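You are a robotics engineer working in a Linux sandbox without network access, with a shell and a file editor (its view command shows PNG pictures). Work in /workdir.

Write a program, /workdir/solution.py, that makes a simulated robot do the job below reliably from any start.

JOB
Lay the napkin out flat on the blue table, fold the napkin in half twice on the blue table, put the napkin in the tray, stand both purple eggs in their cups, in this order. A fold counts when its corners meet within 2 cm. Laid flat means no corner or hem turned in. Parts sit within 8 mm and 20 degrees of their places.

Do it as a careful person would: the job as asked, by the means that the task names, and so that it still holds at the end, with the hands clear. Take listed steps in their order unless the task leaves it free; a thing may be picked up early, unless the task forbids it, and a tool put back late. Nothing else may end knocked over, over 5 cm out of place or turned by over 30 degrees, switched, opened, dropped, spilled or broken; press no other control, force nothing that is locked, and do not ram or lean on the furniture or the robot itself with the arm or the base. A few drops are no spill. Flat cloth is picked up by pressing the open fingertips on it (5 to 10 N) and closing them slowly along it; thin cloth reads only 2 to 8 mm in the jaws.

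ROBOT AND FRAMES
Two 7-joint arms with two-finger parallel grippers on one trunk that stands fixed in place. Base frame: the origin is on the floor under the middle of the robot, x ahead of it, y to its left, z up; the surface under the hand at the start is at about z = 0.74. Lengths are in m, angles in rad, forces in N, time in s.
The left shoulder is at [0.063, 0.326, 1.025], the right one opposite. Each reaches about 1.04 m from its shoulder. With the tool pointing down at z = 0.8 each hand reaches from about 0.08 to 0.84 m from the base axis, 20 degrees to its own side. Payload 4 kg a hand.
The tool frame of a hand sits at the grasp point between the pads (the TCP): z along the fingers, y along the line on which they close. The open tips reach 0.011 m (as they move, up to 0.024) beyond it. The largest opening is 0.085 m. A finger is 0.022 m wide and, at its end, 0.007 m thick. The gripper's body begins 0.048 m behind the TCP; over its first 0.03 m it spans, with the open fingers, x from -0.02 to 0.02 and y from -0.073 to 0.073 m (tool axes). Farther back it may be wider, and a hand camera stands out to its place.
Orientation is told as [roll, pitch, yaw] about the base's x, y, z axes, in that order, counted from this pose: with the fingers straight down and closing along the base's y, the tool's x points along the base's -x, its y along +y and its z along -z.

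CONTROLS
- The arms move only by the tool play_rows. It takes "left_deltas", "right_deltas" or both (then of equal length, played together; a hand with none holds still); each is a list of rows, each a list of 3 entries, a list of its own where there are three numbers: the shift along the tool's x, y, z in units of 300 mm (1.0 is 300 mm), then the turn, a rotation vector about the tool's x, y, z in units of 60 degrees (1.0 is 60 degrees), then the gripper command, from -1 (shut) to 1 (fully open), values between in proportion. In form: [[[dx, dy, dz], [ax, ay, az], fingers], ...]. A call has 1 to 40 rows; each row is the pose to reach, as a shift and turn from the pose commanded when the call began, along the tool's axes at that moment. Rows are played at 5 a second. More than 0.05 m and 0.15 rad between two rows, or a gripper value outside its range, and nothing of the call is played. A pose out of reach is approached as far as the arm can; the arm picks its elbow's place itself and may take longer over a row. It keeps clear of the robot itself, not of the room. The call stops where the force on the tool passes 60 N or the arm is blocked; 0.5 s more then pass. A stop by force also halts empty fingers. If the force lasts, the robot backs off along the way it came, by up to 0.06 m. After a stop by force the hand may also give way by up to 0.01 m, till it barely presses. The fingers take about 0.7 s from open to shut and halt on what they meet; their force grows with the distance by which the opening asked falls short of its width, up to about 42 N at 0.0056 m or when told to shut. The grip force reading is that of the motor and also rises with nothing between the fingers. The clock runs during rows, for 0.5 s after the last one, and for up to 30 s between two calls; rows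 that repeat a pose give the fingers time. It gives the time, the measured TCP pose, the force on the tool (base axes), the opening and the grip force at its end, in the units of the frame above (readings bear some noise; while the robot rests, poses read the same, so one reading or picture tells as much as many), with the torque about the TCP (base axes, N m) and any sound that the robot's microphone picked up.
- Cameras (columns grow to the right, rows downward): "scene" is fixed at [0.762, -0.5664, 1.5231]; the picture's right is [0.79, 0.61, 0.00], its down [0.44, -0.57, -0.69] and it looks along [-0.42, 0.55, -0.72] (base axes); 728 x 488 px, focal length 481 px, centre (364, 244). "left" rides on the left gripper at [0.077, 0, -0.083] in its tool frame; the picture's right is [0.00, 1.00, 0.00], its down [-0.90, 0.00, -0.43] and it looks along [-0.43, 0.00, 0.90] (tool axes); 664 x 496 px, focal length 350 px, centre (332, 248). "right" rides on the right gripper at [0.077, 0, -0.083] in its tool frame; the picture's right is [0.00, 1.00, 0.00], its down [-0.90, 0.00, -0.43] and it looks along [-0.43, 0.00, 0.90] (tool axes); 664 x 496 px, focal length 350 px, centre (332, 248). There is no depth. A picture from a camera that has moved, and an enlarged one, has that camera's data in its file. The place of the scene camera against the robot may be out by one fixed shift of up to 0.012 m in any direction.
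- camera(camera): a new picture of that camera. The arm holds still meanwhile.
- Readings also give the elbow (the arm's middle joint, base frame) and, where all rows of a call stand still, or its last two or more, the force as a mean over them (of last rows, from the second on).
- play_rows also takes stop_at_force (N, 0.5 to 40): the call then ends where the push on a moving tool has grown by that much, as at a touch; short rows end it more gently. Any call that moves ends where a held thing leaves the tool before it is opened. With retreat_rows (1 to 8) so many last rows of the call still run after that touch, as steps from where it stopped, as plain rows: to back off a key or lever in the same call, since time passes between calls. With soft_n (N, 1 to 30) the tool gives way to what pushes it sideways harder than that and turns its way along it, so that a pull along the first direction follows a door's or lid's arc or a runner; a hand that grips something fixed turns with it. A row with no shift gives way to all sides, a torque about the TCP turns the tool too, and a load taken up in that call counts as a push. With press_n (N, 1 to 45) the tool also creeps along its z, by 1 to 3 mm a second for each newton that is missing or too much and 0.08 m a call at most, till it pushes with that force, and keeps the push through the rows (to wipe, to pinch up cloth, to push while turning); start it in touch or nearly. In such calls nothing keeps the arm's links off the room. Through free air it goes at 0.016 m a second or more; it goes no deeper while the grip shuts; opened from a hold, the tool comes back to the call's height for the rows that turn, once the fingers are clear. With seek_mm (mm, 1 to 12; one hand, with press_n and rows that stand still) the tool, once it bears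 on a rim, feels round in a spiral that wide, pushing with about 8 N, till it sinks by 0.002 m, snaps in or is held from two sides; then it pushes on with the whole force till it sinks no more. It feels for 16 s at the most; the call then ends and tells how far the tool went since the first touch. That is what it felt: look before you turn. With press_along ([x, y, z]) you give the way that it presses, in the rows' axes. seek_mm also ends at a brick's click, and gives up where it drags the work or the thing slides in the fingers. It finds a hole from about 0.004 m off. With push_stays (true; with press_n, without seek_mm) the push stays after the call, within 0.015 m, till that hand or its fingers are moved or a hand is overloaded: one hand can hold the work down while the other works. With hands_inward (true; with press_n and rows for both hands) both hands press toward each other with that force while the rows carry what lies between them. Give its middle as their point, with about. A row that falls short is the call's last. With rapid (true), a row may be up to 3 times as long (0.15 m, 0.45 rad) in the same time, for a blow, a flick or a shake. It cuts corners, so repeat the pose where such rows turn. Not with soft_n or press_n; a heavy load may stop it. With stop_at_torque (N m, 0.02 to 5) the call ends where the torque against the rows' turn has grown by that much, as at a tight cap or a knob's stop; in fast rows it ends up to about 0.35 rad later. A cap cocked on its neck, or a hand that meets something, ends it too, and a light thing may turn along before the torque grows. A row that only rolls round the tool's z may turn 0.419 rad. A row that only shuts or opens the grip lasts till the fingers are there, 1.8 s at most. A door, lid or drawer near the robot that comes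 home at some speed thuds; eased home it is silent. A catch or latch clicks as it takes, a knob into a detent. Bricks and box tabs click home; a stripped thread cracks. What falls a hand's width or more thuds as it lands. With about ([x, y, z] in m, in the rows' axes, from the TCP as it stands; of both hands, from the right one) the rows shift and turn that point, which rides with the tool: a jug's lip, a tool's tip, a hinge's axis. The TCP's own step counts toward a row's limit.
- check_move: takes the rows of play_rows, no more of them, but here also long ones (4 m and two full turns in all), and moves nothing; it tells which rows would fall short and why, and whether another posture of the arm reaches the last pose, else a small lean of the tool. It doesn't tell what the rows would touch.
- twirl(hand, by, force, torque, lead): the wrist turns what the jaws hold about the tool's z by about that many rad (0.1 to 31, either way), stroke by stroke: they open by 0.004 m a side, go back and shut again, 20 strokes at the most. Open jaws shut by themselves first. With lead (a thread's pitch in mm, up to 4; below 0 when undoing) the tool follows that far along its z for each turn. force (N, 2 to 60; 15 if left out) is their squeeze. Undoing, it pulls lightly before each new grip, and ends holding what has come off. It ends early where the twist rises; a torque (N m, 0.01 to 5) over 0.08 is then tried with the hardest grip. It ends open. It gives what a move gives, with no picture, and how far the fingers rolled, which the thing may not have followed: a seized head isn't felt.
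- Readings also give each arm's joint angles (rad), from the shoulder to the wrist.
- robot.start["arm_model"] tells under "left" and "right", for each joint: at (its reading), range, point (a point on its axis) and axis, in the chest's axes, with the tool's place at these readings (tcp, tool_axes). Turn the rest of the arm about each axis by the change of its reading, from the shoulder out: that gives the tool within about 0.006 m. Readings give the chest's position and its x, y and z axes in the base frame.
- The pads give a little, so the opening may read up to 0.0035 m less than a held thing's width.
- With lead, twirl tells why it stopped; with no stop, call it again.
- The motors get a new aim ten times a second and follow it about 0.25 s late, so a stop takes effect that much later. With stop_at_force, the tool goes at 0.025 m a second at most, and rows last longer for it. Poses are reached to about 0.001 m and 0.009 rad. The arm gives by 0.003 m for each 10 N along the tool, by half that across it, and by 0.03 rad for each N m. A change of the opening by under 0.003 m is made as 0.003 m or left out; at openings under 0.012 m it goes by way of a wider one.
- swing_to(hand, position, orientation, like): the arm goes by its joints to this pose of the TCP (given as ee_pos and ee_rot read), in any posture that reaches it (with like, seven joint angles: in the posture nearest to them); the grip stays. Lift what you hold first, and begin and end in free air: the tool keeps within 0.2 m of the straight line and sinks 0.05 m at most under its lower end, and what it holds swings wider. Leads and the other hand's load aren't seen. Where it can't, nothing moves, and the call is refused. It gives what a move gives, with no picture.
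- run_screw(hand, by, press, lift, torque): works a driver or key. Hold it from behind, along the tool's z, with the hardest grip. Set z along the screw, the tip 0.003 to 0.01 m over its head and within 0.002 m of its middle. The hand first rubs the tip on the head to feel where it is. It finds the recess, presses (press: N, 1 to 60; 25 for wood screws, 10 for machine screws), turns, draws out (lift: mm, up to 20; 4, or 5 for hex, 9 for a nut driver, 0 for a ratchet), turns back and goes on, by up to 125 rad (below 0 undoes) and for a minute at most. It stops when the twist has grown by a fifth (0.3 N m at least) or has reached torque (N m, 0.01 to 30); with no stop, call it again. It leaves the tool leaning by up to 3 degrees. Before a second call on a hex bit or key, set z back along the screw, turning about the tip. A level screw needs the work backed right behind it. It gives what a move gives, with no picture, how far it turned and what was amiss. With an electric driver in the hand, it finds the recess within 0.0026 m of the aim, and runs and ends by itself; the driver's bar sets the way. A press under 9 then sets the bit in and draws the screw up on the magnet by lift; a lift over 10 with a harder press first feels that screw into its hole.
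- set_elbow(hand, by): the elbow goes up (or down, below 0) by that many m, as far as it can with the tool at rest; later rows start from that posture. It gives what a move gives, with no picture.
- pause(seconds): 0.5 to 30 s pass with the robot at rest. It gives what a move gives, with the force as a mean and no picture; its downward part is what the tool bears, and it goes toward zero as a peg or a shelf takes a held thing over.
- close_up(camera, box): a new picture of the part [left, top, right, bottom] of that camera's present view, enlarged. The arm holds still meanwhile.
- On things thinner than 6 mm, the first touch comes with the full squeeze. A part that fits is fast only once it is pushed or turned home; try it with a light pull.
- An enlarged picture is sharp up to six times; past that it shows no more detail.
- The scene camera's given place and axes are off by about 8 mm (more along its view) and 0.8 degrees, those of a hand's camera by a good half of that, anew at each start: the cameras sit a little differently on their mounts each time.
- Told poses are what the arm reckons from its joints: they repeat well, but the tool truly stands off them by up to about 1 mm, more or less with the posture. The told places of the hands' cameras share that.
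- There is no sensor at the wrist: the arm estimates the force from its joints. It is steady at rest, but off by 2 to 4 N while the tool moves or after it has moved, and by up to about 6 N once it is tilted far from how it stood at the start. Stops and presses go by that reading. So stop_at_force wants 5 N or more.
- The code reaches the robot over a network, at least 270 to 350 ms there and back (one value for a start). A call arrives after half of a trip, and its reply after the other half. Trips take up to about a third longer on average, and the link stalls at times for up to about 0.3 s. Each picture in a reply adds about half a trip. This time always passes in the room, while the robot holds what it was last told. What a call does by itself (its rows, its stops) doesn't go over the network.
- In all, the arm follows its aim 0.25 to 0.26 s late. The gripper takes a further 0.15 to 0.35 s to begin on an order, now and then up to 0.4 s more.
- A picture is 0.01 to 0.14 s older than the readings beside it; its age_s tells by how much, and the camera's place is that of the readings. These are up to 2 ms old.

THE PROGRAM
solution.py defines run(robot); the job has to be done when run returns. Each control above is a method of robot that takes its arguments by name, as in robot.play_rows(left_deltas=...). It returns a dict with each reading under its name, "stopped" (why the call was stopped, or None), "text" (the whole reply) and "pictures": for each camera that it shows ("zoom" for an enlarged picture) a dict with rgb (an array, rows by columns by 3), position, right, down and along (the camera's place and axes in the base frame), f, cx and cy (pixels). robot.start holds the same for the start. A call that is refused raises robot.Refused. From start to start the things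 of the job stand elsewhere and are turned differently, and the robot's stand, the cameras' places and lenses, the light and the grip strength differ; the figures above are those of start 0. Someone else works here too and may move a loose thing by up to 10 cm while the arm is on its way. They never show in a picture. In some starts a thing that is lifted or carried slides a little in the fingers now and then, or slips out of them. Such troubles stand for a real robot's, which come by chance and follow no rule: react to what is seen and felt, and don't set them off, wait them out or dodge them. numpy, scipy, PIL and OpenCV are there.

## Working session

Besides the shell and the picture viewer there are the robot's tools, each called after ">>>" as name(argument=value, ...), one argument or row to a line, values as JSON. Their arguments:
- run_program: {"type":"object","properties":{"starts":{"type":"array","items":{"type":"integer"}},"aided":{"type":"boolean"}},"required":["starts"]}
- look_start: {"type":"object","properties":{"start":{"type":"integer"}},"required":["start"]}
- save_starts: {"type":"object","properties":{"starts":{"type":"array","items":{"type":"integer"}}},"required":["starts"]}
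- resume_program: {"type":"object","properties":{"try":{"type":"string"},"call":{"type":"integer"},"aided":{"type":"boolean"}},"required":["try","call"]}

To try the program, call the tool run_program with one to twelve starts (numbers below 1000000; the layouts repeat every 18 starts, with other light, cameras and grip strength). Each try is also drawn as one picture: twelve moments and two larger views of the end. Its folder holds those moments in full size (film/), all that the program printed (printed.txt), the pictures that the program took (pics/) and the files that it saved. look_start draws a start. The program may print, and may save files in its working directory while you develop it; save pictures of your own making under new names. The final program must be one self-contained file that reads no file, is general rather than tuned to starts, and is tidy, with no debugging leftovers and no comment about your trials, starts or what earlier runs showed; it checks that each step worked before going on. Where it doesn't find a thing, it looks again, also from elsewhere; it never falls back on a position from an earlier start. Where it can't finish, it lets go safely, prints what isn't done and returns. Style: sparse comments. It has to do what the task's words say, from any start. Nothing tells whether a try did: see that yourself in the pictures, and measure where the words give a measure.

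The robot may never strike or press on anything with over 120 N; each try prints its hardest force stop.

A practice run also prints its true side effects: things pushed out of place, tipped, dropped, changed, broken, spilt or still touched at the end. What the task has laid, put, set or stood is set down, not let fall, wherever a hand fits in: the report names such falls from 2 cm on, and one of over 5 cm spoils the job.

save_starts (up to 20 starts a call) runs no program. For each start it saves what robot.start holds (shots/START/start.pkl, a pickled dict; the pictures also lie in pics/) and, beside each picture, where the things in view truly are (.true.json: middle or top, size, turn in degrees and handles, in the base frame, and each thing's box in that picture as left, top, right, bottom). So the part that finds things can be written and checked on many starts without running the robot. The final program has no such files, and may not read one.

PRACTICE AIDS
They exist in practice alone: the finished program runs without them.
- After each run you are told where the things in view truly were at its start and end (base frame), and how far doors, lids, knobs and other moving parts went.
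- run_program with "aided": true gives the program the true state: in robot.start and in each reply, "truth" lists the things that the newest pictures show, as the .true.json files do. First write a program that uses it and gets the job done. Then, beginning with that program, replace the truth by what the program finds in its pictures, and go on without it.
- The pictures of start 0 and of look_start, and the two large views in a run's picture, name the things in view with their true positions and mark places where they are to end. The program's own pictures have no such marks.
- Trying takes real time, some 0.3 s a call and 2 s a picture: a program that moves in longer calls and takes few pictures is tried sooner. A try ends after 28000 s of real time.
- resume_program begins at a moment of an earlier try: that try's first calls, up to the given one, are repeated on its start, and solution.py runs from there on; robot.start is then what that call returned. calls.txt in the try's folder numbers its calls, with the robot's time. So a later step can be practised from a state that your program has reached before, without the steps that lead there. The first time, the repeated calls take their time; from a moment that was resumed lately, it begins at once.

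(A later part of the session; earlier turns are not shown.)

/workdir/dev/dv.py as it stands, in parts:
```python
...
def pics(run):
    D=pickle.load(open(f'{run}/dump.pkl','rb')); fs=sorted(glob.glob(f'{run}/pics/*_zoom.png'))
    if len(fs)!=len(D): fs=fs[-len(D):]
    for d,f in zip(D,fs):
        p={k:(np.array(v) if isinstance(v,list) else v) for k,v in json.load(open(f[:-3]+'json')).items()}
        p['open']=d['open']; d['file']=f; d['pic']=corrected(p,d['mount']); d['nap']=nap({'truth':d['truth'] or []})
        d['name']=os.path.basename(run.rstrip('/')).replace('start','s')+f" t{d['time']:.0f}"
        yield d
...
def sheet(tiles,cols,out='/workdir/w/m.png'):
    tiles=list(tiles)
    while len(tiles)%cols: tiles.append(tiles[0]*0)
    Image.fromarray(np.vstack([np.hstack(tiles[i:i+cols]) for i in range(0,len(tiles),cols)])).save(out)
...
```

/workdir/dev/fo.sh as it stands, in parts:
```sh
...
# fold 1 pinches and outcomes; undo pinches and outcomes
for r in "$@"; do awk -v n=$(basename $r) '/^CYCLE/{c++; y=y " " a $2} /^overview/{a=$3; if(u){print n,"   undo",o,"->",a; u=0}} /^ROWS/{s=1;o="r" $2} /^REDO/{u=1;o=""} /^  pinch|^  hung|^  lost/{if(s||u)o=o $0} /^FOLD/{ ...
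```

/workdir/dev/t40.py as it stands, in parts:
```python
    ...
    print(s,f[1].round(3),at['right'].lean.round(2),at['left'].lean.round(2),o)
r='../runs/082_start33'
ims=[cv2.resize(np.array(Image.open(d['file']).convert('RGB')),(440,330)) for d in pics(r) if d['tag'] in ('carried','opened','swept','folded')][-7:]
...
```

```bash
cd /workdir/dev; r=$(ls -d ../runs/052_* | head -1); sed -n '/    def fold(/,/    def [a-z_]*(self.*:$/p' $r/solution.py | cut -c1-200; sed -n '/^def main/,$p' $r/solution.py | cut -c1-200; for r in ../runs/052_*; do tail -25 $r/log.txt | cut -c1-170; done | head -60
```

```text
    def fold(self, grips, turn, trail, thick):
        """Lifts the napkin by its middle line, so that it hangs doubled, turns it and lays it down with the hems trailing."""
        A = self.arms
        along = grips["right"].inward  #D
        hung("start", A, along, np.mean([g.pose.tip[:2] for g in grips.values()], 0))  #D
        if not self.pinch(grips, [(0, 0), (0, 0)], thick, press=VAR.get("press", 7)):
            self.let_go()
            return False
        hung("pinched", A, along)  #D
        held = dict(A.at)
        start, pleat = np.mean([p.tip[:2] for p in held.values()], 0), grips["left"].pose.width / 2
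        goal, high = self.site + (0.02, -0.02) - trail * (SIDE / 4 - pleat), 0.195 - 0.75 * pleat

        def at(middle, z, part=1.0):
            spin = Rot.from_rotvec(UP * turn * part)
            return {h: reachable(h, p.but(tip=spin.apply(p.tip - v3(start, TABLE)) * (0.993, 0.993, 1) + v3(middle, TABLE + z), yaw=p.yaw + turn * part,
                                          lean=spin.apply(v3(p.lean))[:2] * (turn == 0))) for h, p in held.items()}

        over = goal + trail * 0.25
        if self.carry((at(start, high + 0.015, 0), 0.025), *[(at(start + (over - start) * t, high + 0.015, t), 0.025) for t in (0.25, 0.5, 0.75, 1)],
                      (at(over, high), 1, 2), (at(over, high), 1, 6)):
            hung("hangs", A, trail)  #D
            # A brisk start makes the hems land trailing, so that they cannot tuck under.
            A.play([at(goal + trail * d, z) for d, z in ((0.15, high - 0.028), (0.07, high - 0.085), (0.035, 0.045), (0.02, 0.025), (0, 0.01))], rapid=True)
            hung("laid", A, trail)  #D
        if A.reply["stopped"] or not self.holding():
            self.let_go()
            return False
        now = {h: A.at[h].but(width=0.03) for h in HANDS}
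        A.play([now] * 4 + between(now, {h: p.moved(v3(-trail * (pleat + 0.015))) for h, p in now.items()}, 0.015))
        self.let_go()
        hung("free", A, trail)  #D
        return True

    def fold_once(self, square):
def main(robot):
    J = Job(robot); A = J.arms
    sid = SID[0]
    k = [0, 1, 2, 3, 4, 5, 8, 9, 11, 13, 15, 16].index(sid)
    VAR.update(limit=290, inset=(0.016, 0.03)[k % 2], wide=(OPEN, OPEN, 0.068)[k % 3], par=k // 2 % 2)
    log("VAR", VAR)
    quick(J, sid)
    if not J.fold_once(J.flatten()):
        return
    TAG[0] = "fold1"
    cloth = J.overview()
    gaps("FOLD1", A)
    facing = J.fold_twice(cloth.frame())
    TAG[0] = "fold2"
    cloth = J.overview()
    gaps("FOLD2", A)
    J.into_tray(cloth, facing)
    TAG[0] = "tray"
    A.travel({"right": aimed("right", v3(J.tray, RIM), 0.62, lean=(-0.25, 0)), "left": J.rest("left")})
    hung("t.free", A, perp(J.tray_way), J.tray, "right")
    gaps("TRAY", A)
    log("PLACE", np.array(nap(A.seen)["centre"][:2]) - TRAYS[SID[0]])
CYCLE w-1 0.289 [0.3702, 0.2926] C [0.354, -0.0043] C
  pinch 185.2 [('left', [-0.04, 0.0], 1.51, 0.0019), ('right', [-0.05, -0.0], 4.71, 0.0016)]
  laid 201.0 -1 0.289 True False
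overview 207.1 0.95 top 0.755 [318, 343, 315, 353] z [3, 1, 1, 1] area 0.957  c3k2:0.96(15,-2) c2k1:0.84(15,7) c1k0:0.65(0,8) c0k1:-0.04(-5,-4)
  square 0.9573 0.3387 [10, 7, 1, 3] 0.0163
overview 233.2 0.95 top 0.753 [326, 354, 318, 353] z [1, 2, 1, 1] area 0.969  c1k1:0.96(0,3) c3k2:0.94(15,-3) c0k2:0.89(-3,-1) c2k0:0.75(16,8)
  square 0.9686 0.3307 [2, 2, 1, 0] 0.0026
overview 258.7 0.94 top 0.752 [326, 354, 320, 353] z [1, 2, 1, 1] area 0.969  c3k2:0.97(15,-2) c1k1:0.95(1,3) c0k2:0.93(-2,0) c2k0:0.70(16,8)
  square 0.9693 0.3313 [2, 2, 0, 0] 0.0022
CYCLE w1 0.289 [0.6956, 0.3115] C [0.6948, 0.0081] C
  pinch 270.2 [('left', [0.04, 0.0], 1.52, 0.0019), ('right', [0.03, -0.02], 4.62, 0.0019)]
  laid 286.7 1 0.289 True False
overview 293.3 0.83 top 0.762 [301, 356, 276, 339] z [1, 1, 1, 1] area 0.855  c1k1:0.96(1,4) c3k1:0.92(25,0) c0k2:0.91(-2,0) c2k0:0.88(18,9)
CRASH Traceback (most recent call last):
  File "solution.py", line 1187, in run
    main(robot)
    ~~~~^^^^^^^
  File "solution.py", line 1238, in main
    if not J.fold_once(J.flatten()):
                       ~~~~~~~~~^^
  File "solution.py", line 913, in flatten
    raise GiveUp("time")  #D
    ^^^^^^^^^^^^^^^^^^^^
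<run_path>.GiveUp: time

VAR {'limit': 290, 'inset': 0.03, 'wide': 0.085, 'par': 0}
swing right 8.5 [-0.279, 0.26, -0.522, 1.604, 0.133, 1.316, -0.257] None
swing left 17.5 [-0.162, 0.25, -0.431, 1.604, 0.105, 1.309, -0.283] None
overview 19.9 0.31 top 0.792 [156, 108, 89, 261] z [1, 11, 1, 1] area 0.315  c2k0:0.89(-1,-1) c1k1:0.86(-1,-2) c3k1:0.77(1,-2)
CYCLE w1 0.289 [0.551, 0.2614] C [0.7428, 0.128] C
  pinch 32.5 [('left', [-0.01, 0.04], 3.26, 0.0021), ('right', [-0.07, -0.52], 4.54, 0.0021)]
  laid 48.7 1 0.289 True False
overview 55.5 0.95 top 0.751 [337, 347, 345, 346] z [5, 1, 4, 5] area 0.968  c1k1:0.97(0,0) c0k2:0.91(-2,-4) c2k1:0.53(0,2) c3k1:0.38(1,-1)
  square 0.9683 0.3458 [1, 3, 7, 6] 0.0089
  square 0.9683 0.3458 [1, 3, 7, 6] 0.0089
overview 80.9 0.98 top 0.746 [352, 353, 352, 355] z [3, 1, 3, 1] area 1.001  c1k1:0.96(0,0) c3k1:0.94(-1,-1) c0k2:0.92(-2,-3) c2k0:0.89(-1,1)
  square 1.0005 0.3491 [1, 0, 1, 2] 0.0021
overview 104.6 0.99 top 0.746 [353, 354, 352, 355] z [3, 1, 3, 2] area 1.004  c1k1:0.95(0,0) c0k2:0.92(-2,-3) c3k1:0.91(1,-2) c2k0:0.89(-1,1)
  square 1.0038 0.3492 [1, 0, 0, 2] 0.002
  @start [[-177,-177,3],[-174,177,1],[178,177,3],[177,-179,2]] []
  pinch 115.0 [('left', [-0.0, -0.0], 1.66, 0.0063), ('right', [0.0, -0.0], 4.8, 0.0021)]
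  pinch 126.2 [('left', [-0.01, 0.0], 1.66, 0.0092)]
overview 169.7 0.99 top 0.747 [350, 345, 354, 355] z [1, 1, 4, 7] area 1.000 CUT c3k1:0.97(3,-1) c2k0:0.97(-1,0) c0k2:0.84(-2,-4)
  square 1.0003 0.3513 [5, 2, 0, 2] 0.0047
  @start [[-178,-174,1],[-177,171,1],[177,178,4],[172,-177,7]] []
  pinch 180.0 [('left', [-0.0, -0.01], 1.67, 0.0019), ('right', [-0.0, -0.01], 4.81, 0.0019)]
  @pinched [[-159,-180,1],[-160,172,1],[163,179,4],[156,-177,7]] [0.0019, 0.0019]
  @hangs [[-18,-177,12],[-1,170,11],[4,179,12],[8,-175,17]] [0.0019, 0.0019]
  @laid [[158,-178,1],[156,175,1],[159,183,4],[159,-173,8]] [0.0019, 0.0019]
  @free [[198,-178,1],[196,175,1],[199,183,4],[198,-173,8]] []
overview 203.4 0.51 top 0.752 [9, 353, 9, 356] z [1, 1, 4, 8] area 0.511  c2k0:0.98(-1,-1) c1k1:0.96(-97,-144) c0k2:0.95(-96,-146) c0k1:0.54(1,0)
FOLD1 203.4 open 0.51 top 0.752 z [1, 1, 4, 8] d01,12,23,30,02,13 [353, 9, 356, 9, 361, 348] [-5, 7] [-4, 3]
  @start [[180,88,1],[-173,87,1],[-181,90,4],[175,88,8]] []
  pinch 218.6 [('left', [0.04, 0.07], 4.15, 0.0029), ('right', [-0.14, -0.23], 4.14, 0.0041)]
  @pinched [[160,80,1],[-145,90,1],[-147,92,5],[150,82,9]] [0.0029, 0.0041]
  @hangs [[4,-74,1],[7,-92,23],[18,-100,25],[-22,-95,27]] [0.0029, 0.0024]
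  @laid [[168,-74,1],[144,-94,1],[148,-96,6],[133,-101,1]] [0.0029, 0.0024]
  @free [[216,-74,1],[190,-94,1],[193,-94,8],[181,-104,1]] []
overview 237.8 0.27 top 0.761 [45, 32, 7, 17] z [1, 1, 8, 1] area 0.278  c3k1:0.95(141,-93) c3k2:0.84(51,-240) c0k2:0.84(-2,1) c0k2:0.55(-62,-149)
FOLD2 237.8 open 0.27 top 0.761 z [1, 1, 8, 1] d01,12,23,30,02,13 [32, 7, 17, 45, 31, 13] [-2, 1] [45, 6]
```

```bash
cd /workdir/dev; r=$(ls -d ../runs/052_* | head -1); sed -n '/    def fold_twice(/,/    def [a-z_]*(self.*:$/p' $r/solution.py | cut -c1-200; for r in ../runs/052_*; do echo "$(basename $r) $(grep '^VAR' $r/log.txt | cut -c20-)"; sed -n '/^FOLD1/,/^FOLD2/p' $r/log.txt | grep -E 'pinch|hangs|free|@start' | sed -E "s/\('(l|r)[a-z]+', \[([^]]*)\], [-0-9.]+, /(/g" | cut -c1-110; done; for n in 30 31 32 33; do r=$(ls -d ../runs/0${n}_*); echo $r; grep -E '@|pinch' $r/log.txt | cut -c1-130 | tail -8; done
```

```text
    def fold_twice(self, frame):
        left = max((i for i in range(4) if dist(frame[i], frame[i - 1]) > 0.26), key=lambda i: frame[i][1] + frame[i - 1][1])
        grips = {}
        for h, i, inset, lean in (("left", left, 0.028, 0.08), ("right", left - 2, VAR.get("inset", 0.016), 0.27)):
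            along = unit(frame[i] - frame[i - 1])
            tip = v3((frame[i] + frame[i - 1]) / 2 + inset * perp(along), CLOTH_Z)
            p = pose(tip, fit_yaw(h, tip, angle(perp(along) * SIGN[h]), 0, 2 * PI), VAR.get("wide", OPEN), -lean * perp(along))
            grips[h] = Grip(grounded(reachable(h, p)), along, 0)
        return along if self.fold(grips, 0, -along, (HELD, 0.02)) else None

    # The tray

    def look_at_tray(self):
052_start0 'inset': 0.016, 'wide': 0.085, 'par': 0}
052_start1 'inset': 0.03, 'wide': 0.085, 'par': 0}
052_start11 'inset': 0.016, 'wide': 0.068, 'par': 0}
  @start [[180,88,1],[-173,87,1],[-181,90,4],[175,88,8]] []
  pinch 218.6 [(0.0029), (0.0041)]
  @pinched [[160,80,1],[-145,90,1],[-147,92,5],[150,82,9]] [0.0029, 0.0041]
  @hangs [[4,-74,1],[7,-92,23],[18,-100,25],[-22,-95,27]] [0.0029, 0.0024]
  @free [[216,-74,1],[190,-94,1],[193,-94,8],[181,-104,1]] []
052_start13 'inset': 0.03, 'wide': 0.085, 'par': 0}
052_start15 'inset': 0.016, 'wide': 0.085, 'par': 1}
  @start [[181,85,1],[-176,89,4],[-182,52,1],[174,59,1]] []
  pinch 235.6 [(0.0109), (0.004)]
  @pinched [[145,83,1],[-139,89,5],[-145,54,1],[140,55,1]] [0.0109, 0.004]
  @hangs [[-19,-71,10],[32,-90,28],[6,-75,8],[11,-51,12]] [0.0104, 0.004]
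  @free [[165,-73,1],[155,-102,7],[173,-93,1],[169,-46,3]] []
052_start16 'inset': 0.03, 'wide': 0.068, 'par': 1}
052_start2 'inset': 0.016, 'wide': 0.068, 'par': 1}
  @start [[173,93,2],[-182,74,8],[-183,87,7],[176,92,1]] []
  pinch 288.7 [(0.0052), (0.0068)]
  @pinched [[141,93,2],[-149,78,7],[-149,91,7],[143,94,1]] [0.0052, 0.0068]
  @hangs [[-1,-84,21],[27,-74,20],[15,-90,17],[11,-86,16]] [0.0048, 0.0027]
  @free [[179,-76,1],[185,-61,10],[192,-72,8],[191,-73,4]] []
052_start3 'inset': 0.03, 'wide': 0.085, 'par': 1}
  @start [[181,80,1],[-173,81,1],[-185,82,1],[172,85,8]] []
  pinch 156.5 [(0.0095), (0.0105)]
  @pinched [[147,80,1],[-136,86,1],[-143,89,1],[138,85,9]] [0.0095, 0.0105]
  @hangs [[-109,54,1],[-4,101,1],[-4,-72,11],[-17,-109,36]] [0.0021, 0.0101]
  @free [[151,56,1],[248,120,1],[186,-86,1],[169,-120,1]] []
052_start4 'inset': 0.016, 'wide': 0.085, 'par': 0}
  @start [[177,85,1],[-176,86,1],[-177,90,1],[177,90,5]] []
  pinch 290.6 [(0.0073), (0.0052)]
  @pinched [[140,85,1],[-135,90,1],[-137,93,1],[140,88,6]] [0.0073, 0.0052]
  @hangs [[3,-72,16],[15,-87,24],[8,-98,33],[-7,-79,17]] [0.0029, 0.0047]
  @free [[189,-77,12],[174,-75,7],[167,-85,5],[185,-84,3]] []
052_start5 'inset': 0.03, 'wide': 0.068, 'par': 0}
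  @start [[180,82,3],[-177,78,1],[-182,82,3],[174,81,8]] []
  pinch 150.9 [(0.0564), (0.0543)]
  pinch 174.0 [(0.0029), (0.0047)]
  @pinched [[156,83,3],[-145,87,1],[-145,92,2],[141,86,7]] [0.0029, 0.0047]
  @hangs [[-5,-70,4],[3,-90,21],[25,-94,24],[-12,-84,23]] [0.0029, 0.0047]
  @free [[201,-78,1],[185,-87,2],[183,-89,4],[178,-90,1]] []
052_start8 'inset': 0.016, 'wide': 0.085, 'par': 1}
  @start [[180,85,1],[-177,83,1],[-181,87,6],[176,86,5]] []
  pinch 158.8 [(0.0051), (0.004)]
  @pinched [[148,81,1],[-137,85,1],[-139,89,5],[138,84,5]] [0.0051, 0.004]
  @hangs [[4,-62,1],[-3,-96,29],[7,-102,29],[-12,-77,20]] [0.0029, 0.004]
  @free [[192,-37,2],[175,-74,1],[180,-77,7],[172,-58,0]] []
052_start9 'inset': 0.03, 'wide': 0.085, 'par': 1}
  @start [[180,85,1],[-175,81,1],[-178,85,6],[176,84,2]] []
  pinch 161.2 [(0.0028), (0.0064)]
  @pinched [[151,79,1],[-143,81,1],[-134,91,7],[142,80,2]] [0.0028, 0.0064]
  @hangs [[-8,-58,1],[-7,-56,2],[10,-77,20],[-11,-65,14]] [0.0028, 0.0036]
  @free [[190,-29,1],[190,-30,2],[179,-52,8],[171,-43,1]] []
../runs/030_start6
  pinch 167.3 [('left', [0.02, 0.04], 4.12, 0.0099), ('right', [-0.2, -0.28], 4.12, 0.0032)]
../runs/031_start3
  pinch 284.7 [('left', [0.02, 0.05], 4.15, 0.0046), ('right', [-0.18, -0.28], 4.16, 0.0035)]
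../runs/032_start6
  pinch 165.8 [('right', [-0.03, -0.11], 4.12, 0.0084)]
../runs/033_start3
  pinch 282.4 [('right', [-0.2, -0.4], 4.15, 0.0028)]
```

```bash
cd /workdir/dev; for i in 37 47 53 55 56; do r=$(ls -d ../runs/0${i}_* | head -1); echo "=== $i"; sed -n '/    def fold_twice(/,/    def [a-z_]*(self.*:$/p' $r/solution.py | grep -E 'inset|grips =|grips\[|pinch|lean' | cut -c1-220;  sed -n '/^def main/,$p' $r/solution.py | grep -E 'VAR|inset|Grip|grip_at' | cut -c1-200; done; for r in ../runs/053_* ../runs/047_* ../runs/037_*; do echo "$(basename $r) $(grep -m1 '^VAR' $r/log.txt | cut -c1-90) $(grep -E '@(lifted|swept|pressed)|widths' $r/log.txt | head -4 | sed -E 's/^ +//' | tr '\n' ' ' | cut -c1-250)"; done | grep @
```

```text
=== 37
        inset = {"left": VAR["inset"], "right": 0.016}
        lean = {"left": 0.05 + 3 * (VAR["inset"] - 0.017), "right": 0.33 + 3 * (VAR["inset"] - 0.017)}
            tip = v3(p - SIGN[h] * across * inset[h], TABLE + z)
            q = grounded(reachable(h, pose(tip, fit_yaw(h, p, angle(across) + PI, 0, 2 * PI), width, SIGN[h] * across * lean[h])))
            return q.but(lean=q.lean - along * tilt)
        grips = {h: Grip(at(h, ends[h] + along * 0.0165, 0.001, 0.043, 0.05), along, 0) for h in HANDS}
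        if not self.pinch(grips, [(0, 1), (0.004, 1)], (0.0022, 0.006)):
    VAR.update(glance=SID[0] % 2, inset=(0.017, 0.028)[SID[0] // 2 % 2])
    VAR.update(glance=SID[0] % 2, inset=(0.017, 0.028)[SID[0] // 2 % 2])
    log(VAR)
=== 47
        inset = {"left": 0.028, "right": 0.016}
        lean = {"left": 0.08, "right": 0.36}
            tip = v3(p - SIGN[h] * across * inset[h], TABLE + z)
            q = grounded(reachable(h, pose(tip, fit_yaw(h, p, angle(across) + PI, 0, 2 * PI), width, SIGN[h] * across * lean[h])))
            return q.but(lean=q.lean - along * tilt)
        grips = {h: Grip(at(h, ends[h] + along * 0.0165, 0.001, 0.043, 0.05), along, 0) for h in HANDS}
        if not self.pinch(grips, [(0, 1)], (0.0022, 0.006)):
=== 53
        inset, lean = {"left": 0.028, "right": -0.016}, {"left": 0.08, "right": -0.36}
            tip = v3(p - across * inset[h], TABLE + z)
            q = grounded(reachable(h, pose(tip, fit_yaw(h, p, angle(across) + PI, 0, 2 * PI), width, across * lean[h])))
            return q.but(lean=q.lean - along * tilt)
        grips = {h: Grip(at(h, ends[h] + along * 0.0165, 0.001, 0.043, 0.05), along, 0) for h in HANDS}
        if not self.pinch(grips, [(0, 1), (0.004, 1)], both_layers):
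        corners("pinched", A, True)  #D
    VAR.update(limit=620, wide=(0.07, 0.056)[k % 2], redo=SID[0] in (2, 3, 5, 9), jumble=SID[0] not in (2, 3))
    eggs = not VAR["redo"]
    log("VAR", VAR)
    if VAR["redo"]:
        VAR["limit"] = 480
=== 55
        inset, lean = {"left": 0.028, "right": -0.016}, {"left": 0.08, "right": -0.36}
            tip = v3(p - across * inset[h], TABLE + z)
            q = grounded(reachable(h, pose(tip, fit_yaw(h, p, angle(across) + PI, 0, 2 * PI), width, across * lean[h])))
            return q.but(lean=q.lean - along * tilt)
        grips = {h: Grip(at(h, ends[h] + along * 0.0165, 0.001, 0.043, 0.05), along, 0) for h in HANDS}
        if not self.pinch(grips, [(0, 1), (0.004, 1)], both_layers):
        corners("pinched", A, True)  #D
    for h, p, q, inset, lean, wide in (("left", f[2], f[3], P["il"], 0.08, P["wl"]), ("right", f[0], f[1], P["ir"], 0.3, P["wr"])):
        tip = v3((p + q) / 2 + inset * perp(along), CLOTH_Z + 0.001)
        grips[h] = Grip(grounded(reachable(h, pose(tip, fit_yaw(h, tip, angle(perp(along) * SIGN[h]), 0, 2 * PI), wide, -lean * perp(along)))), along, 0)
=== 56
        inset, lean = {"left": 0.028, "right": -0.016}, {"left": 0.08, "right": -0.36}
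            tip = v3(p - across * inset[h], TABLE + z)
            q = grounded(reachable(h, pose(tip, fit_yaw(h, p, angle(across) + PI, 0, 2 * PI), width, across * lean[h])))
            return q.but(lean=q.lean - along * tilt)
        grips = {h: Grip(at(h, ends[h] + along * 0.0165, 0.001, 0.043, 0.05), along, 0) for h in HANDS}
        if not self.pinch(grips, [(0, 1), (0.004, 1)], both_layers):
        corners("pinched", A, True)  #D
053_start1 VAR {'limit': 620, 'wide': 0.07, 'redo': False, 'jumble': True} @swept [[-26,4,17],[-4,-1,1],[0,4,3],[-8,5,16]] 29 26 [] @swept [[-17,6,17],[-9,1,1],[-5,5,4],[-8,7,11]] 19 13 [] 
053_start11 VAR {'limit': 620, 'wide': 0.07, 'redo': False, 'jumble': True} @swept [[-23,-5,21],[-5,-9,1],[-2,-4,4],[-14,-3,20]] 27 21 [] @swept [[-16,-2,18],[-11,-8,1],[-8,-4,3],[-10,1,10]] 19 9 [] 
053_start15 VAR {'limit': 620, 'wide': 0.07, 'redo': False, 'jumble': True} @swept [[-39,-18,3],[-11,10,1],[-6,13,9],[7,-8,4]] 47 47 [] @swept [[-48,-15,4],[-17,14,1],[-14,17,9],[3,-2,4]] 53 53 [] 
053_start16 VAR {'limit': 620, 'wide': 0.056, 'redo': False, 'jumble': True} @swept [[-13,0,22],[-3,3,2],[-2,1,1],[-95,-59,4]] 110 110 [] @swept [[-6,4,14],[-8,3,2],[-7,1,1],[-94,-60,9]] 110 110 [] 
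053_start2 VAR {'limit': 620, 'wide': 0.056, 'redo': True, 'jumble': False} @swept [[-26,-11,18],[2,-12,1],[2,-8,1],[-13,-11,20]] 33 28 [] @swept [[-14,-8,18],[-3,-10,1],[-2,-6,1],[-3,-10,11]] 20 11 [] 
053_start4 VAR {'limit': 620, 'wide': 0.056, 'redo': False, 'jumble': True} @swept [[-20,2,19],[-5,-11,1],[1,-9,4],[-5,2,16]] 28 24 [] @swept [[-1,0,13],[-2,-13,1],[4,-11,2],[5,2,8]] 18 16 [] 
053_start5 VAR {'limit': 620, 'wide': 0.07, 'redo': True, 'jumble': True} @swept [[-4,-5,18],[-8,-5,1],[-9,3,1],[3,0,13]] 20 13 [] @swept [[2,-7,18],[-12,-5,1],[-14,4,1],[2,1,6]] 25 19 [] 
053_start6 VAR {'limit': 620, 'wide': 0.056, 'redo': False, 'jumble': True} @swept [[-23,-17,18],[1,-7,1],[4,-3,1],[-14,-17,18]] 35 31 [] @swept [[5,-19,14],[-4,2,1],[-1,7,1],[8,-13,13]] 30 27 [] 
053_start8 VAR {'limit': 620, 'wide': 0.07, 'redo': False, 'jumble': True} @swept [[-15,1,15],[-9,-5,1],[-1,-4,9],[-14,-3,20]] 20 16 [] @swept [[-12,3,11],[-12,-5,1],[-4,-3,8],[-6,-2,13]] 14 10 [] 
053_start9 VAR {'limit': 620, 'wide': 0.056, 'redo': True, 'jumble': True} @swept [[-27,-6,16],[-29,-1,5],[-7,-2,1],[-14,2,1]] 25 22 [] @swept [[29,-5,8],[4,2,5],[4,-3,1],[-2,2,1]] 32 32 [] 
047_start0  @swept [[-38,4,15],[-10,-19,0],[8,-7,1],[7,-9,16]] 49 47 [] 
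047_start1  @swept [[2,5,13],[-2,-1,1],[-2,0,3],[9,3,6]] 14 11 [] 
047_start11  @swept [[-36,5,11],[-4,-3,1],[-7,-1,1],[14,-2,1]] 51 50 [] 
047_start13  @swept [[35,11,2],[33,1,7],[15,-7,1],[21,-8,1]] 27 27 [] 
047_start15  @swept [[-11,-22,4],[-14,-5,1],[-5,2,4],[0,-10,3]] 25 25 [] 
047_start16  @swept [[-11,4,12],[-7,-4,1],[-4,-3,2],[-4,4,10]] 14 9 [] 
047_start5  @swept [[-28,-26,5],[-15,-6,1],[0,-5,2],[-28,8,2]] 35 35 [] 
047_start8  @swept [[-16,10,20],[31,-9,1],[32,-7,5],[33,-2,16]] 54 51 [] 
037_start0  @swept [[-13,-5,13],[-2,-7,2],[-7,7,1],[3,-7,15]] 22 17 [] 
037_start1  @swept [[-13,-10,16],[-7,-7,1],[-5,3,3],[-6,-1,12]] 20 15 [] 
037_start10  @swept [[-10,-2,15],[-3,-10,1],[0,-5,4],[-1,-2,10]] 17 10 [] 
037_start15  @swept [[-8,-10,12],[-11,-9,1],[-6,-5,1],[-2,0,9]] 16 13 [] 
037_start2  @swept [[-6,-18,11],[-6,-6,1],[-3,-4,5],[0,-17,3]] 15 14 [] 
037_start5  @swept [[-11,3,12],[-10,3,1],[-2,1,1],[-3,0,2]] 14 9 [] 
037_start6  @swept [[-10,-8,11],[-9,-4,1],[-3,-1,1],[-1,-12,13]] 16 11 [] 
037_start7  @swept [[1,-2,12],[-2,-4,1],[0,-2,2],[9,-6,2]] 13 11 [] 
037_start8  @swept [[48,-20,12],[13,-8,1],[20,-2,1],[45,-16,11]] 39 37 [] 
037_start9  @swept [[-17,-2,13],[-8,-1,1],[-5,-1,5],[-12,-4,13]] 15 11 [] 
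```

```bash
cd /workdir/dev; for r in ../runs/08[0123]_*; do echo "$(basename $r | sed s/start//) $(awk '/^FOLD/{n++; if ($4<0.38) {printf "=> %s", $6; exit}} n>=1 && /pinch|missed|@(raised|lifted|mid|carried|look)/{printf "%s|", $0}' $r/log.txt | sed -E "s/ B \[[^]]*\] \[[^]]*\]//g; s/\('(l|r)[a-z]+', \[([^]]*)\], [-0-9.]+, /(/g; s/  pinch [0-9.]+/P/g; s/  @//g; s/0\.00//g; s/, /,/g; s/\[\]//g; s/\),\(/,/g; s/\[\(/(/g; s/\)\]/)/g" | cut -c1-290)"; done
```

```text
080_20 P (33,33)|lifted [-275,-22,106] [-284,-24,85] [23,26]|carried [-58,-8,31] [-67,-14,14] [26,23]|look [4,-7,0] [-5,-1,6] |=> 13
080_26 P (71,67)|lifted [-292,-19,76] [-293,-19,73] [4,48]|carried [-65,-5,10] [-65,-1,7] [4,44]|look [-3,6,9] [-9,10,7] |=> 18
080_27 P (2,26)|  missed 2 26|look [-349,-14,1] [-354,-5,1] |P (23,23)|lifted [-260,-4,96] [-279,-21,78] [23,2]|carried [-45,-4,25] [-58,-16,10] [23,2]|look [25,1,6] [27,-4,7] |=> 28
080_28 P (53,32)|lifted [-235,-30,101] [-289,-28,81] [24,24]|carried [-15,-29,34] [-67,-15,4] [24,24]|look [16,-5,0] [3,-1,4] |=> 17
080_29 P (21,35)|  missed 21 35|look [-341,1,15] [-348,-8,0] |P (46,21)|lifted [-237,-15,105] [-271,-12,85] [28,21]|carried [-19,-23,36] [-53,-13,17] [28,21]|look [15,9,0] [19,8,12] |=> 27
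080_30 P (36,44)|lifted [-283,-35,92] [-283,-35,90] [32,44]|carried [-62,-26,31] [-51,-46,33] [32,44]|look [-3,2,4] [-8,2,8] |=> 11
080_33 P (6,31)|  missed 19 31|look [-334,-9,6] [-328,-12,0] |P (77,43)|lifted [-243,-5,96] [-241,-2,81] [77,43]|carried [-25,-7,30] [-20,-2,6] [77,43]|look [14,-6,5] [-18,1,1] |=> 33
080_34 P (34,49)|lifted [-287,-23,94] [-287,-19,89] [34,49]|carried [-55,-13,35] [-53,-12,30] [34,49]|look [5,3,1] [-7,4,5] |=> 13
080_35 
080_36 P (53,4)|  missed 16 29|look [-351,-18,0] [-346,-7,0] |P (67,48)|lifted [-229,-9,99] [-240,-19,100] [24,43]|carried [-13,-7,34] [-25,-15,30] [29,43]|look [25,6,0] [24,2,1] |=> 32
080_37 P (24,32)|lifted [-227,-36,110] [-278,-40,95] [24,16]|carried [-22,-10,39] [-69,-18,19] [24,16]|look [3,1,1] [-5,-3,5] |=> 10
080_39 P (31,39)|lifted [-258,-5,97] [-277,-16,69] [31,27]|carried [-46,-2,21] [-43,1,3] [31,27]|look [52,2,4] [39,1,6] |=> 52
081_20 P (26,5)|lifted [-288,-8,88] [-317,-45,35] [23,4]|carried [-41,6,30] [-102,-63,21] [26,4]|look [-6,9,4] [-115,-51,2] |=> 126
081_22 P (24,36)|lifted [-239,-2,82] [-287,-28,76] [24,27]|carried [-22,10,10] [-57,-17,16] [24,27]|look [-9,11,5] [-10,0,12] |=> 16
081_25 P (2,36)|  missed 2 36|raised [-332,-23,32] [-312,-8,11] [2,36]|look [-348,-4,9] [-327,1,0] |P (28,44)|lifted [-269,-17,82] [-238,-13,88] [28,44]|carried [-58,-11,15] [-27,-8,12] [28,44]|look [13,-4,0] [-11,9,1] |=> 27
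081_26 P (57,27)|lifted [-254,-23,105] [-269,-23,100] [32,21]|carried [-29,-29,27] [-47,-17,33] [32,21]|look [-15,-11,2] [-5,20,4] |=> 33
081_27 P (69,43)|lifted [-289,-24,92] [-290,-24,73] [23,43]|carried [-68,-17,30] [-71,-17,12] [23,4]|look [2,7,2] [1,4,4] |=> 11
081_28 P (19,4)|  missed 19 4|raised [-329,-30,31] [-344,-22,-5] [19,4]|look [-352,-5,6] [-347,-2,-5] |P (72,36)|lifted [-261,-15,99] [-265,-12,89] [29,36]|carried [-43,-13,38] [-52,-15,28] [29,36]|look [1,2,2] [-15,8,4] |=> 17
081_29 P (59,46)|lifted [-286,-25,72] [-287,-19,82] [35,46]|carried [-58,-9,7] [-61,-8,19] [35,46]|look [-1,0,7] [-1,3,7] |=> 9
081_30 P (21,25)|  missed 21 25|raised [-327,-39,35] [-322,-24,30] [21,25]|look [-346,-5,10] [-343,-8,6] |P (21,25)|  missed 21 25|raised [-288,-10,27] [-298,-9,16] [21,25]|look [-339,-5,21] [-333,-5,10] |P (36,44)|lifted [-252,-24,118] [-261,-20,85] [36,29]|carried [-29,-27,50] [-49,-27,27] [36,
081_33 P (24,19)|  missed 19 19|raised [-319,-25,53] [-338,-25,32] [19,19]|look [-358,-10,3] [-357,-10,0] |P (29,24)|lifted [-255,-3,104] [-273,-22,72] [29,24]|carried [-33,-10,36] [-61,-26,11] [29,24]|look [29,-3,2] [-29,-2,17] |=> 60
081_36 P (36,53)|lifted [-270,-9,97] [-291,-28,73] [36,43]|carried [-48,-9,19] [-51,-7,4] [36,43]|look [30,5,5] [27,2,5] |=> 32
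081_37 P (2,52)|  missed 2 52|raised [-310,-33,45] [-340,-33,7] [2,52]|look [-346,-11,17] [-350,-13,-2] |P (28,32)|lifted [-251,-31,121] [-261,-23,93] [28,32]|carried [-39,-30,53] [-50,-23,26] [28,32]|look [11,-2,0] [4,2,0] |=> 12
081_39 P (62,31)|lifted [-270,-6,95] [-291,-21,78] [31,2]|carried [-46,2,24] [-60,-2,5] [35,2]|look [3,3,2] [0,6,6] |=> 8
082_20 P (43,2)|lifted [-270,-10,94] [-271,-17,94] [4,2]|mid [-82,-6,57] [-83,-16,61] [4,2]|carried [-75,-7,22] [-81,-19,25] [4,2]|look [3,1,3] [-2,0,7] |=> 8
082_25 P (24,48)|lifted [-283,-11,76] [-286,-25,67] [24,44]|mid [-92,-1,47] [-92,-13,30] [24,4]|carried [-65,5,10] [-73,-3,4] [24,4]|look [-7,12,2] [2,0,5] |=> 15
082_26 P (67,4)|lifted [-246,-32,111] [-275,-16,88] [21,21]|mid [-61,-25,76] [-93,-15,52] [21,21]|carried [-30,-42,38] [-73,-37,17] [23,21]|look [1,-6,4] [-13,0,11] |=> 17
082_27 P (59,33)|lifted [-278,-12,99] [-294,-23,89] [33,17]|mid [-86,-3,60] [-105,-12,45] [33,17]|carried [-57,0,21] [-68,-9,27] [33,17]|look [-4,-1,3] [-6,0,3] |=> 7
082_28 P (72,53)|lifted [-298,-29,82] [-299,-27,58] [29,43]|mid [-112,-24,49] [-115,-25,25] [29,43]|carried [-76,-9,20] [-83,-6,0] [29,43]|look [-3,10,-1] [-11,11,9] |=> 18
082_29 P (59,21)|lifted [-273,-12,90] [-274,-8,77] [53,21]|mid [-85,-5,50] [-85,-1,41] [53,21]|carried [-54,-7,21] [-60,-7,13] [56,21]|look [-7,3,9] [-8,-2,9] |=> 13
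082_30 P (32,47)|lifted [-232,-44,106] [-253,-15,109] [32,47]|mid [-56,-46,49] [-70,-11,77] [32,47]|carried [-36,-44,8] [-37,-16,48] [32,47]|look [-31,-29,1] [-19,8,2] |=> 44
082_33 P (29,53)|lifted [-269,-20,109] [-285,-36,74] [24,53]|mid [-85,-12,65] [-100,-31,40] [24,53]|carried [-60,-2,33] [-84,-28,12] [24,53]|look [11,-12,10] [-32,-51,6] |=> 61
082_34 P (61,53)|lifted [-291,-24,69] [-284,-28,77] [3,53]|mid [-101,-15,35] [-98,-25,43] [3,53]|carried [-76,-11,4] [-73,-20,11] [3,53]|look [-8,-4,11] [-6,-6,10] |=> 14
082_36 P (43,4)|lifted [-284,-12,96] [-286,-21,88] [32,19]|mid [-95,-6,58] [-101,-16,54] [32,19]|carried [-59,-7,30] [-70,-19,27] [36,19]|look [-5,2,1] [-22,5,5] |=> 23
082_37 P (64,48)|lifted [-257,-30,108] [-282,-18,72] [6,44]|mid [-76,-23,76] [-101,-20,37] [6,44]|carried [-50,-19,43] [-71,-11,10] [6,44]|look [-1,5,0] [-8,7,4] |=> 16
082_39 P (47,35)|lifted [-281,-13,97] [-296,-22,78] [39,2]|mid [-88,0,53] [-101,-10,30] [39,16]|carried [-51,0,18] [-67,-23,27] [39,16]|look [3,-3,3] [5,-4,5] |=> 9
083_42 => 337
083_43 P (68,36)|mid [-100,-15,47] [-104,-19,39] [43,32]|carried [-56,-10,18] [-61,-8,9] [47,32]|look [3,2,2] [1,5,15] |=> 16
083_44 P (36,44)|mid [-54,-8,59] [-74,-15,54] [21,4]|carried [-18,-2,21] [-39,-8,22] [21,4]|look [11,-2,6] [6,1,10] |=> 15
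083_45 P (59,48)|mid [-92,-15,63] [-108,-20,32] [56,44]|carried [-38,-23,35] [-62,-14,4] [56,44]|look [2,-2,1] [-1,2,15] |=> 16
083_46 P (35,35)|mid [-94,-11,61] [-108,-19,32] [32,19]|carried [-51,-17,37] [-77,-50,10] [35,24]|look [2,-5,1] [3,-6,2] |=> 7
083_47 P (72,43)|mid [-84,-6,53] [-88,-1,48] [72,43]|carried [-33,-4,25] [-35,1,22] [72,43]|look [5,0,9] [0,2,8] |=> 10
083_48 P (44,32)|mid [-77,-8,75] [-89,-18,45] [2,32]|carried [-73,-16,44] [-80,-16,17] [2,32]|look [32,0,0] [25,-3,2] |=> 33
083_49 P (23,32)|mid [-64,-5,68] [-177,-150,4] [21,28]|carried [-60,-7,39] [-137,-154,18] [21,28]|look [27,-13,12] [-57,-149,2] |=> 161
083_50 P (21,38)|mid [-104,-16,55] [-124,-51,16] [21,35]|carried [-57,-14,26] [-86,-52,22] [21,35]|look [0,11,3] [-17,-56,14] |=> 70
083_51 P (76,4)|mid [-96,-7,38] [-90,1,35] [33,36]|carried [-56,0,10] [-57,2,8] [36,36]|look [0,4,4] [-4,5,5] |=> 8
083_52 P (48,35)|mid [-44,-50,47] [-102,-16,37] [35,35]|carried [-18,-51,6] [-56,-6,7] [35,35]|look [-18,-45,0] [3,0,9] |=> 51
083_53 P (47,2)|mid [-78,-14,73] [-99,-10,49] [2,2]|carried [-38,-8,37] [-33,-1,22] [2,2]|look [8,-7,0] [-5,2,8] |=> 18
```

```bash
cd /workdir/dev; for r in ../runs/08[123]_*; do echo "$(basename $r | sed s/start//) $(grep -E '@(mid|low|carried|opened|swept)' $r/log.txt | sed -E 's/^  @(.)[a-z]* .* B \[([-0-9]+),([-0-9]+),[-0-9]+\].*/\1\2,\3/' | tr '\n' ' ' | cut -c1-150)"; done; cat > t45.py <<'E'
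from dv import *
T=[]
for r in ['081_start28','081_start37','081_start25','081_start30','081_start33']:
    T+=[d for d in pics('../runs/'+r) if d['tag']=='raised'][:1]
for r in ['081_start20','081_start22','081_start29','082_start30','082_start33','082_start25','082_start20']:
    T+=[d for d in pics('../runs/'+r) if d['tag']=='lifted' and d['hand']=='left'][:1]
ims=[]
for d in T:
    im=cv2.resize(np.array(Image.open(d['file']).convert('RGB')),(332,248),interpolation=cv2.INTER_AREA)
    cv2.putText(im,d['name']+' '+d['tag'],(2,11),0,0.4,(255,255,255),1); ims.append(im)
sheet(ims,4)
E
python t45.py
```

```text
081_20 c-1,-3 o1,-4 s1,-5 s0,-3 
081_22 c-6,-2 o-4,-1 s-3,1 s-6,1 
081_25 c4,-1 o4,-1 s34,-4 s34,-4 
081_26 c1,0 o1,-1 s1,0 s-1,0 
081_27 c1,-1 o2,-1 s2,-1 s7,0 
081_28 c-1,1 o-1,2 s-2,1 s-1,3 
081_29 c0,0 o0,0 s0,0 s1,1 
081_30 c-1,0 o-1,2 s-2,-2 s-5,-1 
081_33 c0,-2 o1,-3 s23,-7 s22,-5 
081_36 c-9,0 o-9,0 s-9,0 s-12,1 
081_37 c7,-2 o8,-2 s9,-2 s12,-3 
081_39 c-2,-2 o-2,0 s-2,0 s0,0 
082_20 m-7,-1 l-1,0 c15,-3 o15,-3 s15,-2 s18,-2 s21,-4 
082_25 m-1,0 l1,-5 c14,-7 o15,-6 s14,-7 s11,-7 s8,-4 
082_26 m-1,0 l-4,0 c5,3 o6,3 s7,2 s7,3 s7,4 
082_27 m-2,0 l-2,-2 c8,-3 o8,-3 s6,-2 s7,-3 s8,-4 
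082_28 m-2,0 l-1,0 c10,-2 o11,-2 s8,-7 s14,-7 s11,-4 
082_29 m-4,-1 l-4,0 c3,2 o3,2 s13,2 s10,3 s10,3 
082_30 m-1,-1 l0,-1 c7,-1 o8,-1 s8,-2 s7,-2 s7,-1 
082_33 m-3,0 l2,-4 c17,-9 o20,-9 s20,-9 s34,-8 s68,-22 
082_34 m0,0 l0,0 c15,4 o14,3 s13,2 s9,3 s9,4 
082_36 m-3,0 l-4,-2 c2,2 o2,2 s1,2 s0,3 s0,3 
082_37 m-3,0 l-2,0 c8,-1 o8,-1 s8,-1 s10,-1 s11,-1 
082_39 m-2,0 l-2,0 c0,-2 o-1,-1 s5,-3 s4,-2 s3,-1 
083_42 
083_43 m-2,0 c10,1 o10,1 s102,-5 
083_44 m-2,0 c11,-8 o6,-3 s4,-2 
083_45 m-1,0 c3,4 o3,5 s139,-58 
083_46 m-2,1 c2,5 o2,4 s1,7 
083_47 m-2,0 c10,0 o11,0 s17,-2 
083_48 m-9,-4 c-2,-3 o-2,-3 s13,-13 
083_49 m-5,-1 c8,-4 o8,-3 s10,-2 s17,-2 
083_50 m-4,-2 c8,-2 o8,-2 s11,-1 s16,-2 
083_51 m-4,-1 c3,-2 o3,-2 s3,-2 
083_52 m-1,0 c9,0 o9,0 s9,0 
083_53 m-2,0 c18,-5 o18,-5 s109,-56 
```

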